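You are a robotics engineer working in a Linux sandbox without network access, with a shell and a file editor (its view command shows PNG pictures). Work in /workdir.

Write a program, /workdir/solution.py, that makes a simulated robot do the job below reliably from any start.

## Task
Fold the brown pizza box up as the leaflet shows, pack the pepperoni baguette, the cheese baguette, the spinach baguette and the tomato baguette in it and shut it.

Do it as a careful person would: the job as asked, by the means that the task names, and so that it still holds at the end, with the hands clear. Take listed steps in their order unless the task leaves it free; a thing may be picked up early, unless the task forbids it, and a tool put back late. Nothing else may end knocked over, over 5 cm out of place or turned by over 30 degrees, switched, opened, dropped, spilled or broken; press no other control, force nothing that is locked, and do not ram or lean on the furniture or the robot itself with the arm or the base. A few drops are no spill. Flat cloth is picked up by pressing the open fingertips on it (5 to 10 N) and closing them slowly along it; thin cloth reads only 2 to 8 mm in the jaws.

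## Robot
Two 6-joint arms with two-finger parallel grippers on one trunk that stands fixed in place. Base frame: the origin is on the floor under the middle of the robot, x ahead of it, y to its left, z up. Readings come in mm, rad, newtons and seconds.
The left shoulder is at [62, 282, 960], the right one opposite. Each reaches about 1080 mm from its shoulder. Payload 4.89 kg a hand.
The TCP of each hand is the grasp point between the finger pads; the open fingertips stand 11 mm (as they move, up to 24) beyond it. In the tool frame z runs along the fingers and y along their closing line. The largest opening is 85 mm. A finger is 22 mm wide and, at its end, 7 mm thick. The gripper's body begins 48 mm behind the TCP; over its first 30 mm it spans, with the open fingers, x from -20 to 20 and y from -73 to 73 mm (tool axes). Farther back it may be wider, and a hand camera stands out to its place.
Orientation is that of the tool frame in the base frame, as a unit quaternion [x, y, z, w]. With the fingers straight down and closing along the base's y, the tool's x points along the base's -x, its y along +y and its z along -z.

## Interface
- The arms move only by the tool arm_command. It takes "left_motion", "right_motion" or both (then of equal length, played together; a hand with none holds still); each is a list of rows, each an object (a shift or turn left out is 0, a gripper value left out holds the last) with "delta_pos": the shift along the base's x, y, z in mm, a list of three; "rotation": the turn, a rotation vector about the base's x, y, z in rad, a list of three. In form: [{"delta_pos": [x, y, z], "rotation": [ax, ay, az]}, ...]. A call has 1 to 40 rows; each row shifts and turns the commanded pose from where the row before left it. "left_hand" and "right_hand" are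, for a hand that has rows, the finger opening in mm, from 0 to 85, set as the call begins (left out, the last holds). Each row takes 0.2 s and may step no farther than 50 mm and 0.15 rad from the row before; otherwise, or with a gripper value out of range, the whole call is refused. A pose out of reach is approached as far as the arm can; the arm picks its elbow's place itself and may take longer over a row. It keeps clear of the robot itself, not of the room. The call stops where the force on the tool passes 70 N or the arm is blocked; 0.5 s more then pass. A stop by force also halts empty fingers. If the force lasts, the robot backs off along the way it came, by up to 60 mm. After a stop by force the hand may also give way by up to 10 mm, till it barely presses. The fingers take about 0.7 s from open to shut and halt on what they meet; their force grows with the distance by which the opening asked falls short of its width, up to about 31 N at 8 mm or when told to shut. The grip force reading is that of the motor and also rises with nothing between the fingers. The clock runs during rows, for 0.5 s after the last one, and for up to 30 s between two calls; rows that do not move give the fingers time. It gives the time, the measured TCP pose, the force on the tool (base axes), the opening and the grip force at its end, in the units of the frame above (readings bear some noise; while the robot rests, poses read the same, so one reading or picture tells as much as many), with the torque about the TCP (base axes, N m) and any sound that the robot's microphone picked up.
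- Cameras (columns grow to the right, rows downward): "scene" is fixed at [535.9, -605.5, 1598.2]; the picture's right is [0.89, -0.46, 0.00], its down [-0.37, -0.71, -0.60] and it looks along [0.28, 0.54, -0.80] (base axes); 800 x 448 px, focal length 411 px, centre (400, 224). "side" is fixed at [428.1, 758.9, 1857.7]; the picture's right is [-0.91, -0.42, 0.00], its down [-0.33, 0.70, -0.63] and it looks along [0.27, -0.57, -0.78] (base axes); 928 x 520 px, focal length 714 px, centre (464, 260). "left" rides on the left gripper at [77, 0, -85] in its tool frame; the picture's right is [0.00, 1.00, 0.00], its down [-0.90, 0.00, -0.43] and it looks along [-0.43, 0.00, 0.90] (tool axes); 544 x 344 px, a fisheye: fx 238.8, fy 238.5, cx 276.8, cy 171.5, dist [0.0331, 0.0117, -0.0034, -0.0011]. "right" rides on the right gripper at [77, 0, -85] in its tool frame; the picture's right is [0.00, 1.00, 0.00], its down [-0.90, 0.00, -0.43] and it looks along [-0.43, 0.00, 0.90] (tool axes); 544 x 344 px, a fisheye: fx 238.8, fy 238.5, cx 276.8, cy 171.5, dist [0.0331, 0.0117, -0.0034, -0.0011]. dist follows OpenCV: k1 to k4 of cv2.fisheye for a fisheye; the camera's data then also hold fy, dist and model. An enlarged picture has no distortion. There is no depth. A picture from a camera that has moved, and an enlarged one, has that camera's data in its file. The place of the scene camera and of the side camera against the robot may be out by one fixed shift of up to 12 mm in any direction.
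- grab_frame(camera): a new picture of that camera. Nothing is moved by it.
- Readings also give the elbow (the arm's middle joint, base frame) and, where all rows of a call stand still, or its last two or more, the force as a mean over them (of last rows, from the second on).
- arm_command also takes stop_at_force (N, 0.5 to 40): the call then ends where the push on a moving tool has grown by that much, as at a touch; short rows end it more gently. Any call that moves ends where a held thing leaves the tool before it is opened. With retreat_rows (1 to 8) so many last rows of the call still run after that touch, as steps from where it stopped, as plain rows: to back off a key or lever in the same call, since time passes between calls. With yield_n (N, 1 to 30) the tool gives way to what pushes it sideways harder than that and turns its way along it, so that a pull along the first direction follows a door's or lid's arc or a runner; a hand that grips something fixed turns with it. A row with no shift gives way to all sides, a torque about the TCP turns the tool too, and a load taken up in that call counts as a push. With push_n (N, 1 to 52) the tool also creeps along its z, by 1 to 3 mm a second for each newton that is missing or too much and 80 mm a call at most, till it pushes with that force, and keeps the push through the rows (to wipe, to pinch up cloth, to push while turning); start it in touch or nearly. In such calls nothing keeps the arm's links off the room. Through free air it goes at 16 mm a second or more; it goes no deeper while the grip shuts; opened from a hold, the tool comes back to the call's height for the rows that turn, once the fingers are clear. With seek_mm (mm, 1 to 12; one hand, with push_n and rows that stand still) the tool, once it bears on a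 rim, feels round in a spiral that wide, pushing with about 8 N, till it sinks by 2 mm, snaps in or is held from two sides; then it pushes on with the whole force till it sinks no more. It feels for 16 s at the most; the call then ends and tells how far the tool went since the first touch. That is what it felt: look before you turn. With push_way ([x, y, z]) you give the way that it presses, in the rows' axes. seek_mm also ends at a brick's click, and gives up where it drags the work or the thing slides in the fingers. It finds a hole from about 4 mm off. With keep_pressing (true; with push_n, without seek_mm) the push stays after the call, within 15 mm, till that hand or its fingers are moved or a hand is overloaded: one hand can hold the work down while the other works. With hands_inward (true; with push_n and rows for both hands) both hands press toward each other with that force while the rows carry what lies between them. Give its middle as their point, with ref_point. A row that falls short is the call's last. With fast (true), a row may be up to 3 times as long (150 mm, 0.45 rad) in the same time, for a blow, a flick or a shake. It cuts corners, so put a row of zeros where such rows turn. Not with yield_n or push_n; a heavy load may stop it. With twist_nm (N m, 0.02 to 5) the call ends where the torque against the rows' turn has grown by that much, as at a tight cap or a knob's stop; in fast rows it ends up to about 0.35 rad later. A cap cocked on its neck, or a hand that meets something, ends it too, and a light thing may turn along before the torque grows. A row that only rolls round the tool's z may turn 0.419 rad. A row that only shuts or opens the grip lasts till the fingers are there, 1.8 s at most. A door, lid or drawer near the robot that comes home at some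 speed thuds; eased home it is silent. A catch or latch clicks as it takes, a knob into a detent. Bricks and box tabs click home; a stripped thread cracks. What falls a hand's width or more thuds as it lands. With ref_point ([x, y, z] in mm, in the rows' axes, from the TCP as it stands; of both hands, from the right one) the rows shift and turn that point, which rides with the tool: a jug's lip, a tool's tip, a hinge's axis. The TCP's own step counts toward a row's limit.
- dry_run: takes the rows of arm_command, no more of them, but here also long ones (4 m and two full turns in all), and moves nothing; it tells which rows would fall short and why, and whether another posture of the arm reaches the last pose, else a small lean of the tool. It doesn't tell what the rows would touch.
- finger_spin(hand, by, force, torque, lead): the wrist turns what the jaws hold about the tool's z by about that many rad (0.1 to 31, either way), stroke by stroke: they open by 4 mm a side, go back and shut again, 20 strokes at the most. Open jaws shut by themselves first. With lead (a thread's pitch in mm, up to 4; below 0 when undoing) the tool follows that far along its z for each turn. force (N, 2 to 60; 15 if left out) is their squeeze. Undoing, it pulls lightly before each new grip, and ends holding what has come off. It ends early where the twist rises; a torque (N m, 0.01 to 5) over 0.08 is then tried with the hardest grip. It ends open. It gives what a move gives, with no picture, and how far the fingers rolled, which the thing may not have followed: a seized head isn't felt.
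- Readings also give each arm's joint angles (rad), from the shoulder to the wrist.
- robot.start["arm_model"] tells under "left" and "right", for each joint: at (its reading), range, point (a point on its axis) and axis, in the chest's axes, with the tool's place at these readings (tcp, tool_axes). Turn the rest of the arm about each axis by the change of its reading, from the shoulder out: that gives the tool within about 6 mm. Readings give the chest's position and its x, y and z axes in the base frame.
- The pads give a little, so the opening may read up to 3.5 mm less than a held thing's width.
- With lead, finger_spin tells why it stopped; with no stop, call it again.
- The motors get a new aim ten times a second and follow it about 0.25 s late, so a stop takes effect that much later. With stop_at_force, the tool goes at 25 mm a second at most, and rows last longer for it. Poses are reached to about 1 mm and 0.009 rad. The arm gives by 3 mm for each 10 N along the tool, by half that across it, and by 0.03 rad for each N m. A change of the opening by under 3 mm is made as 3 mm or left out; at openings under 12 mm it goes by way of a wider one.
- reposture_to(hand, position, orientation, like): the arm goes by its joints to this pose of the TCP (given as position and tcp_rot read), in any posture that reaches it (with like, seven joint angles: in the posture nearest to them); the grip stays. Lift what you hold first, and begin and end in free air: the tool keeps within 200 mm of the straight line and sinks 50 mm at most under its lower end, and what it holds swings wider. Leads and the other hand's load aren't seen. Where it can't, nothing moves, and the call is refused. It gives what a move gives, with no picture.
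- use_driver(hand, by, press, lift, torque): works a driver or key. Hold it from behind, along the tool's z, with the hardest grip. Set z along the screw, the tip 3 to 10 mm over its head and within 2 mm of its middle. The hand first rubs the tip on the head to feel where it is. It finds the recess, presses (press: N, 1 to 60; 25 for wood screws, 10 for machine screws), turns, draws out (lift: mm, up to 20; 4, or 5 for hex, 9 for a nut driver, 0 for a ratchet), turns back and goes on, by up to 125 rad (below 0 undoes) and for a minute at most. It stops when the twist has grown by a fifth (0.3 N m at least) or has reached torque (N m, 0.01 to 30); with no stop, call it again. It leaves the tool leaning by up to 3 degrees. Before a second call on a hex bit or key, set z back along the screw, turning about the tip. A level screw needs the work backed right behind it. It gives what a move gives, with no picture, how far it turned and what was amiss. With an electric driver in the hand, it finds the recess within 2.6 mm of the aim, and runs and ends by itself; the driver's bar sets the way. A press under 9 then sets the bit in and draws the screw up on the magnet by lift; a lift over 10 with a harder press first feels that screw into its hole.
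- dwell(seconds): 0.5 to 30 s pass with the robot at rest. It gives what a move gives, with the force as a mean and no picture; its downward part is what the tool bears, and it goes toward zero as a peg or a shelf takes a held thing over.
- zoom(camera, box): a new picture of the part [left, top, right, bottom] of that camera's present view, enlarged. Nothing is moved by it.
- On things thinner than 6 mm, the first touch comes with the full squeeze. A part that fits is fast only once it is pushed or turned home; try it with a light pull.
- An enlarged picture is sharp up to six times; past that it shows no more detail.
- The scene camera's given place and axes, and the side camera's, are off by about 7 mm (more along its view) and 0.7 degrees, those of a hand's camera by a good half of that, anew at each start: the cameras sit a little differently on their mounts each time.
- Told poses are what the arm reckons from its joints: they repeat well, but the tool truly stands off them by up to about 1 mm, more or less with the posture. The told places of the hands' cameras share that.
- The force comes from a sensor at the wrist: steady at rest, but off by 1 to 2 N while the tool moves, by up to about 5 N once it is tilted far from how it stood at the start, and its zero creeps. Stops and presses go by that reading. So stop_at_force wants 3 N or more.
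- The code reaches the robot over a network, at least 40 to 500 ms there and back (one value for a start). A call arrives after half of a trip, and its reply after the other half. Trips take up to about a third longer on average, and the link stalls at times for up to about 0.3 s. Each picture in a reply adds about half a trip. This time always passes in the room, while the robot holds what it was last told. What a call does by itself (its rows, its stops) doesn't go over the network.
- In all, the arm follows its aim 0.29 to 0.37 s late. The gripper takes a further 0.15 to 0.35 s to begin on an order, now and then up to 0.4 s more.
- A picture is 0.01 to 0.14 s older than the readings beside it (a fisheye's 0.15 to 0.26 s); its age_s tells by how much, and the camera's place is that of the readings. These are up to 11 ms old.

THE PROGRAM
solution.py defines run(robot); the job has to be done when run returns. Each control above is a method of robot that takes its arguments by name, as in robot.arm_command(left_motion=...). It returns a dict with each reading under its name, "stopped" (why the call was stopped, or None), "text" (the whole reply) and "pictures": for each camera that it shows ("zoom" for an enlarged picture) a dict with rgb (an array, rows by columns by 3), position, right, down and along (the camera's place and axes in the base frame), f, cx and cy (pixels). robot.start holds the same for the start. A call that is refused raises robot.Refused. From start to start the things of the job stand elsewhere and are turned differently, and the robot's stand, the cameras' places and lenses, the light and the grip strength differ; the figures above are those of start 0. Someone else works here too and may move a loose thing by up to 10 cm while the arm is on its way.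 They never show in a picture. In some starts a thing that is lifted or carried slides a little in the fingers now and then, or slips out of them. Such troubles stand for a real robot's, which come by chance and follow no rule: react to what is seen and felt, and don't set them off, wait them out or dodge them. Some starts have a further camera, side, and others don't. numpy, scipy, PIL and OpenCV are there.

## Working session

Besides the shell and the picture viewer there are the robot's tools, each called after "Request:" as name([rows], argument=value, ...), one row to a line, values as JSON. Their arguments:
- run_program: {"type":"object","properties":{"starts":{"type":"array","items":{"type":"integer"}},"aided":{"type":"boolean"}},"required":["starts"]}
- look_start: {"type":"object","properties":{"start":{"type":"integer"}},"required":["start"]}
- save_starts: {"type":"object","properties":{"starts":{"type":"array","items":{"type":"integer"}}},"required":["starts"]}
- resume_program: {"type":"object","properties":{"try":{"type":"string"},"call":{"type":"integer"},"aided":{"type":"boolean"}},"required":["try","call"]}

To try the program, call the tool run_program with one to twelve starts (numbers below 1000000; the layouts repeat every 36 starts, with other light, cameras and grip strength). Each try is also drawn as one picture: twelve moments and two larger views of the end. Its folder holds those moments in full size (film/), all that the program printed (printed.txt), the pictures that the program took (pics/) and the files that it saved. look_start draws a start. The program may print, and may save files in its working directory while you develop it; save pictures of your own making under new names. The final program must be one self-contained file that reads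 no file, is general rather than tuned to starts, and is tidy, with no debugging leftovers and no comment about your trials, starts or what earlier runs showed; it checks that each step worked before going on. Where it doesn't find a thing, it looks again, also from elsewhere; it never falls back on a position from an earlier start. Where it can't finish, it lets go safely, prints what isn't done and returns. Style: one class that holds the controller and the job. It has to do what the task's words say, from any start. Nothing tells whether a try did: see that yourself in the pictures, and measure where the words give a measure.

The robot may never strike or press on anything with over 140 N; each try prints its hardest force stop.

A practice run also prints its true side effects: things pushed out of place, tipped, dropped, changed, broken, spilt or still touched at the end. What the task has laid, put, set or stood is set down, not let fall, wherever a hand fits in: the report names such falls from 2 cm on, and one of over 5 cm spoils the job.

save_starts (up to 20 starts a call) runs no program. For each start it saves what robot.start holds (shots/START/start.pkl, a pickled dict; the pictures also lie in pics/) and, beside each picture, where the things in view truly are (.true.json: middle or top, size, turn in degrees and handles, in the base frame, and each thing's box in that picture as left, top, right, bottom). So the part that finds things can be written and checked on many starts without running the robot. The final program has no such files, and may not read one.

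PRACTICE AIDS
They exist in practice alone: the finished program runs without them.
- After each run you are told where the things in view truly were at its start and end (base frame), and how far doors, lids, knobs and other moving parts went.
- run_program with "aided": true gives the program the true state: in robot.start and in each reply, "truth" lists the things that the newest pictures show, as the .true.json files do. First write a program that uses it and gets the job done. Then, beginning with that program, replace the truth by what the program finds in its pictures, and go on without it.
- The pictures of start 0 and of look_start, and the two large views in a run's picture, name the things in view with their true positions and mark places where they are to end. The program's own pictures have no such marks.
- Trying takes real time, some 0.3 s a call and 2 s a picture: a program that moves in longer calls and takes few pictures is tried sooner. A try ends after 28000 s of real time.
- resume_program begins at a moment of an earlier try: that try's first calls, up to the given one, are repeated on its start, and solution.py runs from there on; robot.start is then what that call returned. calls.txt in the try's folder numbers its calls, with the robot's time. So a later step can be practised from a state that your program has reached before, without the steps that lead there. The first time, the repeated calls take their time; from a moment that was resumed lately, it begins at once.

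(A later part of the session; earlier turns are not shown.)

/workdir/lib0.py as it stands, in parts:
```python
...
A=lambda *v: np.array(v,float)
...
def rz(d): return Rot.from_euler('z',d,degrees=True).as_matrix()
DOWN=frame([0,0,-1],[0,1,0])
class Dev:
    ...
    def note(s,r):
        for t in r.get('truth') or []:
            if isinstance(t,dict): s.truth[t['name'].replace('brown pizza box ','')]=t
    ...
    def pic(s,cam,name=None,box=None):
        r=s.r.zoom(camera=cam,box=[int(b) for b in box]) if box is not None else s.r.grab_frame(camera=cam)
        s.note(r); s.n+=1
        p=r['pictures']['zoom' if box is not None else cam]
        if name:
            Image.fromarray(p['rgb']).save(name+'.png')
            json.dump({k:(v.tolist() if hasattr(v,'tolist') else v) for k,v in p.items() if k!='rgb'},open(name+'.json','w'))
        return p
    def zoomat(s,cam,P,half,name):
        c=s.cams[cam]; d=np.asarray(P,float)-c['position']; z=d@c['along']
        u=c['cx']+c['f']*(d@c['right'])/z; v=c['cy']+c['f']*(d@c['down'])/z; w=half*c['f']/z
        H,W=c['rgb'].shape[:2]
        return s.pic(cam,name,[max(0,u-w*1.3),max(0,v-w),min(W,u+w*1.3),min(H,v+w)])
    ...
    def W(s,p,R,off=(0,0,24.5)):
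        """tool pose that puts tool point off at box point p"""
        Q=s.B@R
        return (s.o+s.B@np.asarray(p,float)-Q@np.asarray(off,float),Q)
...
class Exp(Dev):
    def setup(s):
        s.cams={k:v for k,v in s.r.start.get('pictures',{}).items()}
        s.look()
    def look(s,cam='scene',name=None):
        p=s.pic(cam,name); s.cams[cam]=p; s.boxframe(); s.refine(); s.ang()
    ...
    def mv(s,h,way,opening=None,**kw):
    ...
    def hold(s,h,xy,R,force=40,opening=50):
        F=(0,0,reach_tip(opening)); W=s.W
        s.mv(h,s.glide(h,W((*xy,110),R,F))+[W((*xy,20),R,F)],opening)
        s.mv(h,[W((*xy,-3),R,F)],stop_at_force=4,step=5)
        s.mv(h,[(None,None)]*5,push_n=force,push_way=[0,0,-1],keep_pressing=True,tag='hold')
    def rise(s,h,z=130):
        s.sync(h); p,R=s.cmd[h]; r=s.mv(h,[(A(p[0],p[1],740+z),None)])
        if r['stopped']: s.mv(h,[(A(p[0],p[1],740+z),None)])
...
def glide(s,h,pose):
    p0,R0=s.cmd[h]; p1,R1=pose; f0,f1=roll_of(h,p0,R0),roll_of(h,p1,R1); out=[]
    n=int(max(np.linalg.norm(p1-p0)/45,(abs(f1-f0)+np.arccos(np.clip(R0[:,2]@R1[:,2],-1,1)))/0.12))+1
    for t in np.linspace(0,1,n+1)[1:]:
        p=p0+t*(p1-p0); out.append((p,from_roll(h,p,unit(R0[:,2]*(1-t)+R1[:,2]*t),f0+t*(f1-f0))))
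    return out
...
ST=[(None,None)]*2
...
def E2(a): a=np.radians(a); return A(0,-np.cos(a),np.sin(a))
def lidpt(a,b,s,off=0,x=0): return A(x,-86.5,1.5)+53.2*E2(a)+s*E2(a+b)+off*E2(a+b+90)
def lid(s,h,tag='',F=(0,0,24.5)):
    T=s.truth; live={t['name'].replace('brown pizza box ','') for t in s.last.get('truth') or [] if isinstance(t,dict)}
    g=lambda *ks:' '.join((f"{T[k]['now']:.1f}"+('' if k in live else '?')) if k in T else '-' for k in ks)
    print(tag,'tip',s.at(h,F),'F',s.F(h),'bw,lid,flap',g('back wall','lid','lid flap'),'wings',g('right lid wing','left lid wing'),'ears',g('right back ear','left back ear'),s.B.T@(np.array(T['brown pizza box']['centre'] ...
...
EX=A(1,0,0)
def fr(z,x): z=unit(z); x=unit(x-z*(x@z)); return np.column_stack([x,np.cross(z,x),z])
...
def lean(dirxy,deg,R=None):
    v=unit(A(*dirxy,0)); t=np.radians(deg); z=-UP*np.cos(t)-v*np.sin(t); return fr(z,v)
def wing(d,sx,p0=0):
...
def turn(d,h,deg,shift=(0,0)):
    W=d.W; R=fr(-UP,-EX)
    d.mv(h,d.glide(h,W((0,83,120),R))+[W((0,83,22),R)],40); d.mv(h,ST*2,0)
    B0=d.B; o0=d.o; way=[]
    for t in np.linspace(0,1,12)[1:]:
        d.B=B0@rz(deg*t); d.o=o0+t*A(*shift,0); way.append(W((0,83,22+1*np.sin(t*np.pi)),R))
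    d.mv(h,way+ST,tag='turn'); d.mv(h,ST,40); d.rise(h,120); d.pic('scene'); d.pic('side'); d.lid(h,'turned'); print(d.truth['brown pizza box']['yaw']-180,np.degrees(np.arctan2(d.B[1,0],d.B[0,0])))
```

```bash
cd /workdir && ls && cat lib0.py
```

```text
e1.py
e10.py
e11.py
e12.py
e13.py
e13b.py
e14.py
e15.py
e16.py
e2.py
e3.py
e4.py
e5.py
e6.py
e7.py
e8.py
e9.py
geo.py
hd9.py
lib0.py
maps.py
mont.py
pics
rect.py
runs
sh.sh
shots
solution.py
start0
summ.py
t1.py
v
import numpy as np, json
from PIL import Image
from scipy.spatial.transform import Rotation as Rot
np.set_printoptions(precision=1,suppress=True,linewidth=200)
import builtins
LOG=open('log.txt','w')
def print(*a): builtins.print(*a,file=LOG,flush=True)
A=lambda *v: np.array(v,float)
def unit(v): v=np.asarray(v,float); return v/np.linalg.norm(v)
def frame(z,y):
    z=unit(z); y=np.asarray(y,float); y=unit(y-z*(y@z)); return np.column_stack([np.cross(y,z),y,z])
def rx(d): return Rot.from_euler('x',d,degrees=True).as_matrix()
def ry(d): return Rot.from_euler('y',d,degrees=True).as_matrix()
def rz(d): return Rot.from_euler('z',d,degrees=True).as_matrix()
DOWN=frame([0,0,-1],[0,1,0])
class Dev:
    strict=True
    def __init__(s,robot):
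        s.r=robot; s.last=robot.start; s.cmd={}; s.n=0
        for h in ('left','right'): s.sync(h)
        s.truth={}
        s.note(robot.start)
    def note(s,r):
        for t in r.get('truth') or []:
            if isinstance(t,dict): s.truth[t['name'].replace('brown pizza box ','')]=t
    def sync(s,h): s.cmd[h]=s.meas(h)
    def meas(s,h): return np.array(s.last[h+'_position'],float), Rot.from_quat(s.last[h+'_tcp_rot']).as_matrix()
    def rows(s,h,way,step=40,turn=0.13):
        p,R=s.cmd[h]; out=[]
        for q,Q in way:
            q=p if q is None else np.asarray(q,float); Q=R if Q is None else Q
            rv=Rot.from_matrix(Q@R.T).as_rotvec(); d=q-p
            n=max(1,int(np.ceil(max(np.linalg.norm(d)/step,np.linalg.norm(rv)/turn))))
            out+=[{'delta_pos':(d/n).tolist(),'rotation':(rv/n).tolist()}]*n
            p,R=q,Q
        return out,(p,R)
    def go(s,left=None,right=None,step=40,turn=0.13,lh=None,rh=None,tag='',**kw):
        rows={}
        for h,w in (('left',left),('right',right)):
            if w is not None: rows[h],s.cmd[h]=s.rows(h,w,step,turn)
        n=max(len(v) for v in rows.values())
        for h in rows: rows[h]=rows[h]+[{'delta_pos':[0,0,0]}]*(n-len(rows[h]))
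        for i in range(0,n,40):
            a={h+'_motion':v[i:i+40] for h,v in rows.items()}
            if lh is not None: a['left_hand']=lh
            if rh is not None: a['right_hand']=rh
            r=s.r.arm_command(**a,**kw); s.last=r; s.note(r); s.n+=1
            if r['stopped']:
                break
        msg=f"[{s.n}] {tag} t={r['t']}"
        for h in rows:
            p,R=s.meas(h)
            msg+=f" {h[0]} tip={s.at(h) if hasattr(s,'B') else p} e={p-s.cmd[h][0]} F={np.array(r[h+'_force'])} o={r[h+'_opening']}"
            if np.linalg.norm(p-s.cmd[h][0])>12 and not r['stopped'] and 'push_n' not in kw: 
                print(msg,'SHORT',r[h+'_joint angles']); q=s.cmd[h]; s.sync(h); print(s.r.dry_run(**{h+'_motion':s.rows(h,[q],400,1)[0]})['text'][:600])
                if s.strict: raise SystemExit
            if r['stopped'] or 'push_n' in kw or 'yield_n' in kw: s.sync(h)
        print(msg, (r['stopped'] or '')[:60])
        return r
    def pic(s,cam,name=None,box=None):
        r=s.r.zoom(camera=cam,box=[int(b) for b in box]) if box is not None else s.r.grab_frame(camera=cam)
        s.note(r); s.n+=1
        p=r['pictures']['zoom' if box is not None else cam]
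        if name:
            Image.fromarray(p['rgb']).save(name+'.png')
            json.dump({k:(v.tolist() if hasattr(v,'tolist') else v) for k,v in p.items() if k!='rgb'},open(name+'.json','w'))
        return p
    def zoomat(s,cam,P,half,name):
        c=s.cams[cam]; d=np.asarray(P,float)-c['position']; z=d@c['along']
        u=c['cx']+c['f']*(d@c['right'])/z; v=c['cy']+c['f']*(d@c['down'])/z; w=half*c['f']/z
        H,W=c['rgb'].shape[:2]
        return s.pic(cam,name,[max(0,u-w*1.3),max(0,v-w),min(W,u+w*1.3),min(H,v+w)])
    def ang(s):
        print('   ang',' '.join(f"{''.join(w[0] for w in k.split())}={t['now']:.0f}" for k,t in s.truth.items() if 'now' in t and abs(t['now'])>0.4), [int(v) for v in s.truth['brown pizza box']['centre']+[s.truth['brown pizza box']['yaw']]] if 'brown pizza box' in s.truth else '')
    def boxframe(s):
        T=s.truth; b=T['brown pizza box']
        s.o=A(b['centre'][0],b['centre'][1],740); s.B=rz(b['yaw']+180)
    def W(s,p,R,off=(0,0,24.5)):
        """tool pose that puts tool point off at box point p"""
        Q=s.B@R
        return (s.o+s.B@np.asarray(p,float)-Q@np.asarray(off,float),Q)
    def at(s,h,off=(0,0,24.5)):
        p,R=s.meas(h); return s.B.T@(p+R@np.asarray(off,float)-s.o)
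def camR(along,right):
    a=unit(along); r=np.asarray(right,float); r=unit(r-a*(r@a)); dn=np.cross(a,r)
    C=np.column_stack([[0,1,0],[-0.902,0,-0.4318],[-0.4318,0,0.902]])
    return Rot.from_matrix(np.column_stack([r,dn,a])@C.T).as_matrix()
UP=A(0,0,1)
def reach_tip(o): return np.interp(o,[0,20,48,70,85],[24.5,24,21,16,11])
class Exp(Dev):
    def setup(s):
        s.cams={k:v for k,v in s.r.start.get('pictures',{}).items()}
        s.look()
    def look(s,cam='scene',name=None):
        p=s.pic(cam,name); s.cams[cam]=p; s.boxframe(); s.refine(); s.ang()
    def refine(s):
        T=s.truth; L={'right side':(-119,0),'left side':(119,0),'back wall':(0,-86.5),'front wall':(0,86.5)}
        P=[];Q=[]
        for k,v in L.items():
            if k in T: P.append(v); Q.append(T[k]['pivot'][:2])
        if 'lid' in T and 'back wall' in T and abs(T['back wall']['now'])<2: P.append((0,-139.7)); Q.append(T['lid']['pivot'][:2])
        P.append((0,0)); Q.append(T['brown pizza box']['centre'][:2])
        if len(P)<3: return
        P=np.array(P,float);Q=np.array(Q,float); p=P-P.mean(0); q=Q-Q.mean(0)
        a=np.arctan2((p[:,0]*q[:,1]-p[:,1]*q[:,0]).sum(),(p*q).sum()); s.B=rz(np.degrees(a)); s.o=A(*(Q.mean(0)-s.B[:2,:2]@P.mean(0)),740)
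    def mv(s,h,way,opening=None,**kw):
        if opening is not None: kw[h[0]+'h']=opening
        r=s.go(**{h:way},**kw)
        if r['stopped'] and 'held thing' in r['stopped'] and 'stop_at_force' not in kw:
            real=[w for w in way if w[0] is not None]
            if real:
                p,R=s.cmd[h]; k=int(np.argmin([np.linalg.norm(w[0]-p)+(100*np.linalg.norm(Rot.from_matrix(w[1]@R.T).as_rotvec()) if w[1] is not None else 0) for w in real]))
                r=s.go(**{h:real[k:]+[(None,None)]*2},**kw)
        return r
    def F(s,h): return s.B.T@np.array(s.last[h+'_force'])
    def hold(s,h,xy,R,force=40,opening=50):
        F=(0,0,reach_tip(opening)); W=s.W
        s.mv(h,s.glide(h,W((*xy,110),R,F))+[W((*xy,20),R,F)],opening)
        s.mv(h,[W((*xy,-3),R,F)],stop_at_force=4,step=5)
        s.mv(h,[(None,None)]*5,push_n=force,push_way=[0,0,-1],keep_pressing=True,tag='hold')
    def rise(s,h,z=130):
        s.sync(h); p,R=s.cmd[h]; r=s.mv(h,[(A(p[0],p[1],740+z),None)])
        if r['stopped']: s.mv(h,[(A(p[0],p[1],740+z),None)])
    def lift(s,h,H,u,L,camside,over,name,push=14,first=30,lap=12,opening=85,upto=90,a2=10):
        H=A(*H,1.5); u=A(*u,0); W=s.W
        z=unit(-UP-5/opening*u); y=np.cross(z,A(*camside,0)); R=frame(z,y); F=(0,opening/2*np.sign(y@u),reach_tip(opening))
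        E=H+u*(L+6)
        s.mv(h,s.glide(h,W(E+UP*110,R,F))+[W(E+UP*6,R,F)],opening)
        s.mv(h,[W(E-UP*5,R,F)],stop_at_force=3,step=2)
        E[2]=s.at(h,F)[2]; E-=u*9
        for k in range(4):
            s.mv(h,[W(E,R,F)]+[(None,None)]*2,step=3); f=s.F(h)@u; msg=f'{k} {f:.1f}'
            if f>push*0.85: break
            E-=u*min(3,(push-f)/2.2)
        c=s.at(h,F); pre=(c-E)@u; H0=E+u*pre-u*L; print('edge',c,round(pre,1),msg)
        def P(a,pre=0,lap=0):
            t=np.radians(a)
            if a<=90: return W(H0+u*(L-pre)*np.cos(t)+UP*max(0,(L-0.3*pre)*np.sin(t)-lap),R,F)
            return W(H0+(L-lap)*(u*np.cos(t)+UP*np.sin(t)),R,F)
        s.mv(h,[P(a,pre) for a in np.linspace(0,first,10)[1:]]+[(None,None)]*2,tag='stroke1'); s.ang()
        s.mv(h,[P(first,-3),P(0,-4)]); s.ang()
        s.mv(h,[P(a,np.interp(a,[10,20,50],[0,pre,1]),min(lap,a*0.013*L)) for a in np.linspace(a2,upto,17)]+[(None,None)]*2,tag='stroke2'); s.ang()
        if over>90:
            s.mv(h,[P(a,0,lap) for a in np.linspace(95,over,10)]+[(None,None)]*2,tag='over'); s.note(s.r.dwell(seconds=8)); s.ang()
            s.mv(h,[P(a,0,lap) for a in np.linspace(over,91,5)]+[P(70,0,lap),P(60,-8,lap)])
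            s.rise(h); s.ang()
        return R,F
    def ear(s,h,sx,sy,side,over,R):
        W=s.W; t=np.radians(side); zt=13; zc=22
        xh=sx*(119+zc/np.tan(t))
        def P(a,r=46,rho=12.5):
            a=np.radians(a); e=A(-sx*np.sin(a),sy*np.cos(a),0); n=A(sx*np.cos(a),sy*np.sin(a),0)
            return W(A(xh,sy*83.2,zt)+r*e+n*(rho+1.5),R)
        p0=P(-35)
        s.mv(h,s.glide(h,(p0[0]+UP*90,p0[1]))+[p0],0)
        s.mv(h,[P(a) for a in np.linspace(-25,25,7)]+[(None,None)]*2,tag='ear0'); s.ang(); s.mv(h,[P(a) for a in np.linspace(35,over,13)]+[(None,None)]*2,tag='ear'); s.note(s.r.dwell(seconds=6)); s.ang()
        s.mv(h,[P(a) for a in np.arange(over,49,-15)]); s.rise(h); s.ang()
def arm_axes(h,p,z):
    b=A(60,420 if h=='left' else -420,960); d=-134 if h=='left' else 134
    w=p-242*z; q=w-b; rho=np.hypot(q[0],q[1]); a=np.arctan2(q[1],q[0])-np.arcsin(d/rho)
    er=A(np.cos(a),np.sin(a),0); et=A(-er[1],er[0],0); a5=unit(np.cross(z,et)); v=w-100*a5
    return a5, 817-np.hypot((v-b)@er,v[2]-b[2])
def roll_of(h,p,R):
    a5,_=arm_axes(h,p,R[:,2]); return np.arctan2(np.cross(-a5,R[:,0])@R[:,2],-a5@R[:,0])
def from_roll(h,p,z,phi):
    a5,_=arm_axes(h,p,z); x=-a5*np.cos(phi)+np.cross(z,-a5)*np.sin(phi); return np.column_stack([x,np.cross(z,x),z])
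def glide(s,h,pose):
    p0,R0=s.cmd[h]; p1,R1=pose; f0,f1=roll_of(h,p0,R0),roll_of(h,p1,R1); out=[]
    n=int(max(np.linalg.norm(p1-p0)/45,(abs(f1-f0)+np.arccos(np.clip(R0[:,2]@R1[:,2],-1,1)))/0.12))+1
    for t in np.linspace(0,1,n+1)[1:]:
        p=p0+t*(p1-p0); out.append((p,from_roll(h,p,unit(R0[:,2]*(1-t)+R1[:,2]*t),f0+t*(f1-f0))))
    return out
Dev.glide=glide
def seat(s,h,H,u,L,camside,push=14,opening=85):
    H=A(*H,1.5); u=A(*u,0); W=s.W
    z=unit(-UP-5/opening*u); y=np.cross(z,A(*camside,0)); R=frame(z,y); F=(0,opening/2*np.sign(y@u),reach_tip(opening))
    E=H+u*(L+6)
    s.mv(h,s.glide(h,W(E+UP*110,R,F))+[W(E+UP*6,R,F)],opening)
    s.mv(h,[W(E-UP*5,R,F)],stop_at_force=3,step=2)
    E[2]=s.at(h,F)[2]; E-=u*9
    for k in range(4):
        s.mv(h,[W(E,R,F)]+[(None,None)]*2,step=3); f=s.F(h)@u; msg=f'{k} {f:.1f}'
        if f>push*0.85: break
        E-=u*min(3,(push-f)/2.2)
    c=s.at(h,F); pre=(c-E)@u; H0=E+u*pre-u*L; print('edge',c,round(pre,1),msg)
    return R,F,H0,pre
Exp.seat=seat
ST=[(None,None)]*2
def fw(s,h,F,tag=''):
    T=s.truth; an=[T[k]['now'] for k in ('front wall','wall top','inner wall')]; al=np.radians(np.cumsum(an)); L=A(53,6.7,50.3)
    print(tag,'pad',s.at(h,F),'edge',A(86.5+L@np.cos(al),1.5+L@np.sin(al)),'F',s.F(h),an,'ears',[T[k]['now'] for k in ('left front ear','right front ear','left side','right side') if k in T],T['front wall']['pivot'])
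Exp.fw=fw
def E2(a): a=np.radians(a); return A(0,-np.cos(a),np.sin(a))
def lidpt(a,b,s,off=0,x=0): return A(x,-86.5,1.5)+53.2*E2(a)+s*E2(a+b)+off*E2(a+b+90)
def lid(s,h,tag='',F=(0,0,24.5)):
    T=s.truth; live={t['name'].replace('brown pizza box ','') for t in s.last.get('truth') or [] if isinstance(t,dict)}
    g=lambda *ks:' '.join((f"{T[k]['now']:.1f}"+('' if k in live else '?')) if k in T else '-' for k in ks)
    print(tag,'tip',s.at(h,F),'F',s.F(h),'bw,lid,flap',g('back wall','lid','lid flap'),'wings',g('right lid wing','left lid wing'),'ears',g('right back ear','left back ear'),s.B.T@(np.array(T['brown pizza box']['centre'])-s.o),[l[:60] for l in s.last['text'].split('\n') if 'heard' in l] or '')
Exp.lid=lid
EX=A(1,0,0)
def fr(z,x): z=unit(z); x=unit(x-z*(x@z)); return np.column_stack([x,np.cross(z,x),z])
def LF(a,b): return lidpt(a,b,0),E2(a+b),E2(a+b+90)
def lean(dirxy,deg,R=None):
    v=unit(A(*dirxy,0)); t=np.radians(deg); z=-UP*np.cos(t)-v*np.sin(t); return fr(z,v)
def wing(d,sx,p0=0):
        W=d.W; robot=d.r
        def K(a,b,phi,s=120,dd=33):
            o,es,en=LF(a,b); t=np.radians(phi); ed=sx*EX*np.cos(t)+en*np.sin(t)
            return W(o+sx*114.6*EX+s*es+dd*ed,fr(-es,-sx*ed))
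        d.mv('right',d.glide('right',K(38,11,p0,230))+[K(38,11,p0)],60); d.pic('right'); d.lid('right','over')
        d.mv('right',[K(a,12,p0) for a in (45,50)]+ST*2,0); d.lid('right','fork')
        d.mv('right',[K(50,12,p) for p in np.linspace(p0+8,115,16)]+ST); d.lid('right','rolled')
        d.note(robot.dwell(seconds=3))
        d.mv('right',[K(50,12,p) for p in np.linspace(108,64,6)]+[K(42,12,64)]); d.mv('right',ST,30); d.mv('right',[K(42,12,64,230)]); d.pic('side'); d.lid('right','free')
        g=np.radians(35); eo=sx*EX
        def S(a,b,x,s,w,psi,up=0):
            o,es,en=LF(a,b); z=-(es*np.cos(g)+eo*np.sin(g)); e2=eo*np.cos(g)-es*np.sin(g); p=np.radians(psi)
            u=e2*np.cos(p)+en*np.sin(p); v=-e2*np.sin(p)+en*np.cos(p)
            return W(o+eo*(114.6+x)+s*es-1.5*en-10*v+w/2*u-up*z,fr(z,sx*v),(0,0,reach_tip(w)))
        d.mv('right',d.glide('right',S(26,11,-15,140,64,30,100))+[S(26,11,-15,140,64,30)],64); d.pic('right'); d.lid('right','beside')
        d.mv('right',[S(a,11,-15,140,64,30) for a in (36,46,58)]+ST); d.lid('right','behind')
        d.mv('right',[S(58,11,-13,138,54,35),S(58,11,-12,136,44,40)]+ST,44)
        d.mv('right',[S(58,11,x,135,44,p) for x,p in zip(np.linspace(-15,-30,4),np.linspace(43,52,4))]+ST); d.lid('right','sweep')
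        d.mv('right',[S(58,11,x,s,33,p) for x,s,p in zip(np.linspace(-30,-50,7),np.linspace(134,128,7),np.linspace(58,90,7))]+ST,33); d.lid('right','under')
        d.mv('right',[S(58,11,-50,128,23,90)]+ST*2,23)
        d.note(robot.dwell(seconds=7)); d.lid('right','held')
        d.mv('right',[S(58,11,-50,128,64,90)]+ST,64); d.mv('right',[S(48,11,-40,128,64,90),S(38,11,-30,128,64,90),S(38,11,-30,128,64,90,110)]); d.pic('side'); d.lid('right','free')

def guard(f):
    def run(robot):
        try: f(robot)
        except SystemExit: print('ABORT')
    return run
def turn(d,h,deg,shift=(0,0)):
    W=d.W; R=fr(-UP,-EX)
    d.mv(h,d.glide(h,W((0,83,120),R))+[W((0,83,22),R)],40); d.mv(h,ST*2,0)
    B0=d.B; o0=d.o; way=[]
    for t in np.linspace(0,1,12)[1:]:
        d.B=B0@rz(deg*t); d.o=o0+t*A(*shift,0); way.append(W((0,83,22+1*np.sin(t*np.pi)),R))
    d.mv(h,way+ST,tag='turn'); d.mv(h,ST,40); d.rise(h,120); d.pic('scene'); d.pic('side'); d.lid(h,'turned'); print(d.truth['brown pizza box']['yaw']-180,np.degrees(np.arctan2(d.B[1,0],d.B[0,0])))
```

```bash
cd /workdir && cat e15.py && cat e14.py && cat e13.py && cat sh.sh
```

```text
@guard
def run(robot):
    d=Exp(robot); d.setup(); W=d.W; d.look('side')
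    d.rise('right',300); d.mv('right',d.glide('right',W((0,-400,300),rz(90)@DOWN))); d.rise('left',130)
    turn(d,'left',-55)
    d.hold('left',(0,-5),lean((-0.7,0.7),35))
    def G(a,b,c=0,lap=26): t=a+b; return W(lidpt(a,b,163.3)+(42.6-lap)*E2(t+c),fr(-E2(t+c),-EX))
    wing(d,1,46)
    d.mv('right',d.glide('right',G(40,11,0,-40))+[G(40,11)],60); d.mv('right',ST*2,0); d.pic('right'); d.lid('right','flap')
    d.mv('right',[G(40,11,c) for c in np.linspace(8,96,13)]+ST); d.note(robot.dwell(seconds=5)); d.lid('right','rolled')
    d.mv('right',[G(40,11,c) for c in np.linspace(90,55,6)]+ST); d.mv('right',ST,40); d.mv('right',[G(40,11,55,-40)]); d.pic('side'); d.lid('right','free')
    d.rise('right',330); d.rise('left',130)
    turn(d,'left',55)
    d.zoomat('side',d.o+d.B@A(0,-60,100),260,'f1')
def LF(a,b): return lidpt(a,b,0),E2(a+b),E2(a+b+90)
def wing(d,sx,fork=True):
        W=d.W; robot=d.r
        def K(a,b,phi,s=120,dd=34):
            o,es,en=LF(a,b); t=np.radians(phi); ed=sx*EX*np.cos(t)+en*np.sin(t)
            return W(o+sx*114.6*EX+s*es+dd*ed,fr(-es,-sx*ed))
        if fork:
            d.mv('right',d.glide('right',K(40,11,0,230))+[K(40,11,0)],60); d.pic('right'); d.lid('right','over')
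            d.mv('right',[K(a,12,0) for a in (50,58)]+ST*2,7); d.lid('right','fork')
            d.mv('right',[K(58,12,p) for p in np.linspace(8,125,18)]+ST); d.lid('right','rolled')
            d.note(robot.dwell(seconds=3))
            d.mv('right',[K(58,12,p) for p in np.linspace(115,68,6)]+[K(50,12,68),K(42,12,68)]); d.mv('right',ST,30); d.mv('right',[K(42,12,68,230)]); d.pic('side'); d.lid('right','free')
        g=np.radians(35); eo=sx*EX
        def S(a,b,x,s,w,psi,up=0):
            o,es,en=LF(a,b); z=-(es*np.cos(g)+eo*np.sin(g)); e2=eo*np.cos(g)-es*np.sin(g); p=np.radians(psi)
            u=e2*np.cos(p)+en*np.sin(p); v=-e2*np.sin(p)+en*np.cos(p)
            return W(o+eo*(114.6+x)+s*es-1.5*en-10*v+w/2*u-up*z,fr(z,sx*v),(0,0,reach_tip(w)))
        d.mv('right',d.glide('right',S(26,11,-15,140,64,30,100))+[S(26,11,-15,140,64,30)],64); d.pic('right'); d.lid('right','beside')
        d.mv('right',[S(a,11,-15,140,64,30) for a in (36,46,58)]+ST); d.lid('right','behind')
        d.mv('right',[S(58,11,-13,138,54,35),S(58,11,-12,136,44,40)]+ST,44); d.lid('right','44')
        d.mv('right',[S(58,11,x,135,44,p) for x,p in zip(np.linspace(-15,-30,4),np.linspace(43,52,4))]+ST); d.lid('right','sweep')
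        d.mv('right',[S(58,11,x,s,33,p) for x,s,p in zip(np.linspace(-30,-50,7),np.linspace(134,128,7),np.linspace(58,90,7))]+ST,33); d.lid('right','under')
        d.mv('right',[S(58,11,-50,128,23,90)]+ST*2,23); d.lid('right','squeeze')
        d.note(robot.dwell(seconds=7)); d.zoomat('side',d.o+d.B@A(0,-100,120),220,f'f{sx}'); d.lid('right','held')
        d.mv('right',[S(58,11,-50,128,64,90)]+ST,64); d.mv('right',[S(48,11,-40,128,64,90),S(38,11,-30,128,64,90),S(38,11,-30,128,64,90,110)]); d.pic('side'); d.lid('right','free')
def run(robot):
    d=Exp(robot); d.setup(); W=d.W; d.look('side')
    wing(d,-1,False); wing(d,1)
def run(robot):
    d=Exp(robot); d.setup(); W=d.W; d.look('side')
    d.rise('right',220); d.mv('right',d.glide('right',W((-60,-400,220),rz(90)@DOWN)))
    RL=rx(-35)@rz(90)@DOWN
    d.mv('left',d.glide('left',W((0,0,200),RL)))
    d.hold('left',(0,10),RL); d.look('scene'); d.pic('right')
    R,F,H0,pre=d.seat('right',(0,-86.5),(0,-1),259.1,(-1,0),push=9); dH=H0-A(0,-86.5,1.5)
    d.mv('right',[W(lidpt(0.55*b,b,205.9-pre)+dH,R,F) for b in np.linspace(0,11,8)]+ST); d.pic('right'); d.lid('right','s1a',F)
    d.mv('right',[W(lidpt(0.55*b,b,205.9-pre)+dH,R,F) for b in np.linspace(12,21,6)]+ST*4); d.lid('right','s1b',F)
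    d.mv('right',[W((0,-365,120),R,F)]+ST); d.lid('right','rest',F)
    R0=fr(-UP,-EX); o=60; F=(0,-o/2*np.sign(R0[1,1]),reach_tip(o)); R=rx(35)@R0
    d.mv('right',[W((0,-352,60),R,F),W((0,-352,6),R,F),W((0,-333,6),R,F)]+ST,o); d.lid('right','seat',F)
    def Q(a,b,l): Rr=rx(l)@R0; return W(lidpt(a,b,205.9)+24*Rr[:,2],Rr,F)
    d.mv('right',[Q(0.5*b,b,35+b*0.8) for b in np.linspace(6,18,6)]+ST); d.lid('right','ramp',F)
    def G(a,b,c=0,lap=26): t=a+b; return W(lidpt(a,b,163.3)+(42.6-lap)*E2(t+c),fr(-E2(t+c),-EX))
    d.mv('right',[G(13,22,3)]+ST*3,0); d.lid('right','pinch')
    for a0,a1 in ((16,40),(40,65),(65,91)):
        d.mv('right',[G(a,22) for a in np.linspace(a0,a1,7)]+ST); d.lid('right',a1)
    d.note(robot.dwell(seconds=6)); d.zoomat('side',d.o+d.B@A(0,-60,100),220,'f0')
    d.mv('right',[G(a,b) for a,b in zip(np.linspace(88,55,7),np.linspace(22,12,7))]+ST); d.lid('right','back')
    d.mv('right',ST*2,70); d.mv('right',[G(55,12,0,-30)]+ST); d.lid('right','free')
R=$(ls -d runs/* | tail -1); echo $R; sed 's/e=\[[^]]*\]//; s/ o=[0-9.]*//; s/stopped in row/STOP/; s/(.* hand): the force on the tool.*//; s/  */ /g' $R/log.txt | cut -c1-${W:-120} | grep -v '^\[[0-9]*\] t=[^S]*$'
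```

```bash
cd /workdir && ls runs | tail -8 && cat e16.py && diff <(cat lib0.py e15.py) solution.py | head -40; tail -40 runs/039_start14/calls.txt | cut -c1-150
```

```text
035_start14
036_start14
037_start14
038_start14
039_start14
040_start14
041_start14
042_start14
@guard
def run(robot):
    d=Exp(robot); d.setup(); W=d.W; d.look('side')
    print(d.last['right_joint angles'])
    for l in (40,55,70):
      for x in (0,70):
        R=fr(-E2(l),-EX); o=60; F=(0,-o/2*np.sign(R[1,1]),reach_tip(o))
        way=d.glide('right',W((x,-390,120),R,F))[3::4]+[W((x,-370,-30),R,F),W((x,-322,-30),R,F)]
        print(l,x,len(way),robot.dry_run(right_motion=d.rows('right',way,1000,2)[0])['text'][:500])
149 376.2 s dwell
150 380.3 s arm_command
151 382.2 s arm_command
152 383.6 s arm_command
153 383.9 s grab_frame
154 384.3 s grab_frame
155 384.7 s grab_frame
156 391.1 s arm_command
157 391.3 s grab_frame
158 393.9 s arm_command
159 395.6 s arm_command
160 397.6 s arm_command
161 400.3 s arm_command
162 402.2 s arm_command
163 409.9 s dwell
164 410.2 s zoom
165 412.1 s arm_command
166 414.4 s arm_command
167 414.7 s grab_frame
168 418.8 s arm_command
169 419.1 s grab_frame
170 421.6 s arm_command
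171 426.7 s arm_command
172 430.5 s dwell
173 434.7 s arm_command
174 436.4 s arm_command
175 438.7 s arm_command
176 439.0 s grab_frame
177 442.9 s arm_command
178 443.2 s grab_frame
179 444.9 s arm_command
180 446.8 s arm_command
181 448.9 s arm_command
182 451.7 s arm_command
183 453.8 s arm_command
184 461.5 s dwell
185 461.8 s zoom
186 463.7 s arm_command
187 464.8 s arm_command
188 465.0 s grab_frame
```

```bash
cd /workdir && W=200 sh sh.sh; ls runs/$(ls runs | tail -1)
```

```text
runs/042_start14
 ang iw=99 fw=90 wt=80 ls=89 rs=89 bw=37 lf=-2 llw=46 lbe=84 rbe=84 [721, -112, 741, 172]
 ang iw=99 fw=90 wt=80 ls=89 rs=89 bw=37 lf=-2 llw=46 lbe=84 rbe=84 [721, -112, 741, 172]
[3] t=467.1 r tip=[ 100.2 -228.9 222.9] F=[-0.8 0.6 -1.1] SHORT [-0.279, 1.272, 0.0, 0.019, 0.478, 1.049, -1.108]
right hand would fall short: row 1 (row 1: joint 3 at its end (1 is at the shoulder); short by 53.0 mm and 0.0 rad; no clear posture reaches the last pose from here; it does with the tool turned by [0
ABORT
calls.txt
film
film.png
log.txt
pics
printed.txt
solution.py
```

```bash
cd /workdir && cat > e15.py <<'EOF'
@guard
def run(robot):
    d=Exp(robot); d.setup(); W=d.W; d.look('side'); d.lid('right','start')
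    d.mv('right',d.glide('right',W((-150,-330,300),rz(90)@DOWN))); d.rise('left',130)
    turn(d,'left',-55)
    d.hold('left',(0,-5),lean((-0.7,0.7),35))
    def G(a,b,c=0,lap=26): t=a+b; return W(lidpt(a,b,163.3)+(42.6-lap)*E2(t+c),fr(-E2(t+c),-EX))
    wing(d,1,0)
    d.mv('right',d.glide('right',G(40,11,0,-40))+[G(40,11)],60); d.mv('right',ST*2,0); d.pic('right'); d.lid('right','flap')
    d.mv('right',[G(40,11,c) for c in np.linspace(8,96,13)]+ST); d.note(robot.dwell(seconds=5)); d.lid('right','rolled')
    d.mv('right',[G(40,11,c) for c in np.linspace(90,55,6)]+ST); d.mv('right',ST,40); d.mv('right',[G(40,11,55,-40)]); d.pic('side'); d.lid('right','free')
    d.rise('right',330); d.rise('left',130)
    turn(d,'left',55)
    d.zoomat('side',d.o+d.B@A(0,-60,100),260,'f1')
EOF
cat lib0.py e15.py > solution.py
```

```text
(no output)
```

Request:
resume_program(try="039_start14", call=167, aided=true)

```text
start 14: the program ran to its end; ended at 545 s after 55 calls; force stops 0; side effects: none; picture: runs/043_start14/film.png
truly, at the start (base frame, mm): brown pizza box middle [713.0, -110.0, 741.0], turned 172.0 degrees; pepperoni baguette middle [664.0, 251.0, 757.0], turned -108.0 degrees; brown pizza box inside top [713.0, -112.0, 743.0], turned 172.0 degrees; cheese baguette middle [739.0, 224.0, 757.0], turned -113.0 degrees; spinach baguette middle [814.0, 196.0, 757.0], turned -109.0 degrees; tomato baguette middle [889.0, 168.0, 757.0], turned -111.0 degrees; brown pizza box right back ear middle [553.0, -201.0, 741.0], turned to 0.0 degrees (shut 90.0, open 0.0); brown pizza box right side middle [569.0, -89.0, 741.0], turned to 0.0 degrees (shut 90.0, open 0.0); brown pizza box right lid wing middle [547.0, -313.0, 741.0], turned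 to 0.0 degrees (shut 90.0, open 0.0); brown pizza box back wall middle [697.0, -223.0, 741.0], turned to -0.0 degrees (shut 90.0, open 0.0); brown pizza box right front ear middle [586.0, 22.0, 741.0], turned to -0.0 degrees (shut 90.0, open 0.0); brown pizza box lid middle [681.0, -329.0, 741.0], turned to 0.0 degrees (shut 90.0, open 0.0); baguette board middle [777.0, 210.0, 744.0], turned -110.0 degrees; brown pizza box front wall middle [730.0, 2.0, 741.0], turned to -0.0 degrees (shut 90.0, open 0.0); brown pizza box inner wall middle [738.0, 60.0, 741.0], turned to -0.0 degrees (shut 90.0, open 0.0); brown pizza box wall top middle [734.0, 31.0, 741.0], turned to -0.0 degrees (shut 90.0, open 0.0)
truly, at the end (base frame, mm): brown pizza box middle [720.0, -112.0, 741.0], turned 172.0 degrees; pepperoni baguette middle [664.0, 251.0, 757.0], turned -108.0 degrees; brown pizza box inside top [720.0, -114.0, 743.0], turned 172.0 degrees; cheese baguette middle [739.0, 224.0, 757.0], turned -113.0 degrees; spinach baguette middle [814.0, 196.0, 757.0], turned -109.0 degrees; tomato baguette middle [889.0, 168.0, 757.0], turned -111.0 degrees; brown pizza box wall top middle [732.0, -29.0, 795.0], turned to 86.1 degrees (shut 90.0, open 0.0); brown pizza box inner wall middle [731.0, -33.0, 769.0], turned to 93.1 degrees (shut 90.0, open 0.0); brown pizza box front wall middle [732.0, -26.0, 768.0], turned to 89.5 degrees (shut 90.0, open 0.0); brown pizza box right front ear middle [642.0, -17.0, 768.0], turned to 89.6 degrees (shut 90.0, open 0.0); brown pizza box left front ear middle [821.0, -42.0, 768.0], turned to 89.6 degrees (shut 90.0, open 0.0); brown pizza box right side middle [602.0, -96.0, 768.0], turned to 89.0 degrees (shut 90.0, open 0.0); brown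 pizza box left side middle [839.0, -129.0, 768.0], turned to 89.0 degrees (shut 90.0, open 0.0); brown pizza box right back ear middle [619.0, -185.0, 768.0], turned to 85.1 degrees (shut 90.0, open 0.0); brown pizza box left back ear middle [798.0, -209.0, 768.0], turned to 85.1 degrees (shut 90.0, open 0.0); brown pizza box back wall middle [705.0, -218.0, 758.0], turned to 39.3 degrees (shut 90.0, open 0.0)
truly, parts that move: brown pizza box right back ear turns from 90 (shut) to 0 (open) degrees: 0 at the start, 0 to 87.2 on the way, 85.1 at the end; brown pizza box right side turns from 90 (shut) to 0 (open) degrees: 0 at the start, 0 to 89 on the way, 89 at the end; brown pizza box right lid wing turns from 90 (shut) to 0 (open) degrees: 0 at the start, 0 to 150 on the way, 89.1 at the end; brown pizza box back wall turns from 90 (shut) to 0 (open) degrees: -0 at the start, -0 to 58.4 on the way, 39.3 at the end; brown pizza box right front ear turns from 90 (shut) to 0 (open) degrees: -0 at the start, -0 to 89.6 on the way, 89.6 at the end; brown pizza box lid turns from 90 (shut) to 0 (open) degrees: 0 at the start, 0 to 21.1 on the way, 10.8 at the end; brown pizza box front wall turns from 90 (shut) to 0 (open) degrees: -0 at the start, -0 to 89.6 on the way, 89.5 at the end; brown pizza box inner wall turns from 90 (shut) to 0 (open) degrees: -0 at the start, -0 to 99.6 on the way, 93.1 at the end
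```

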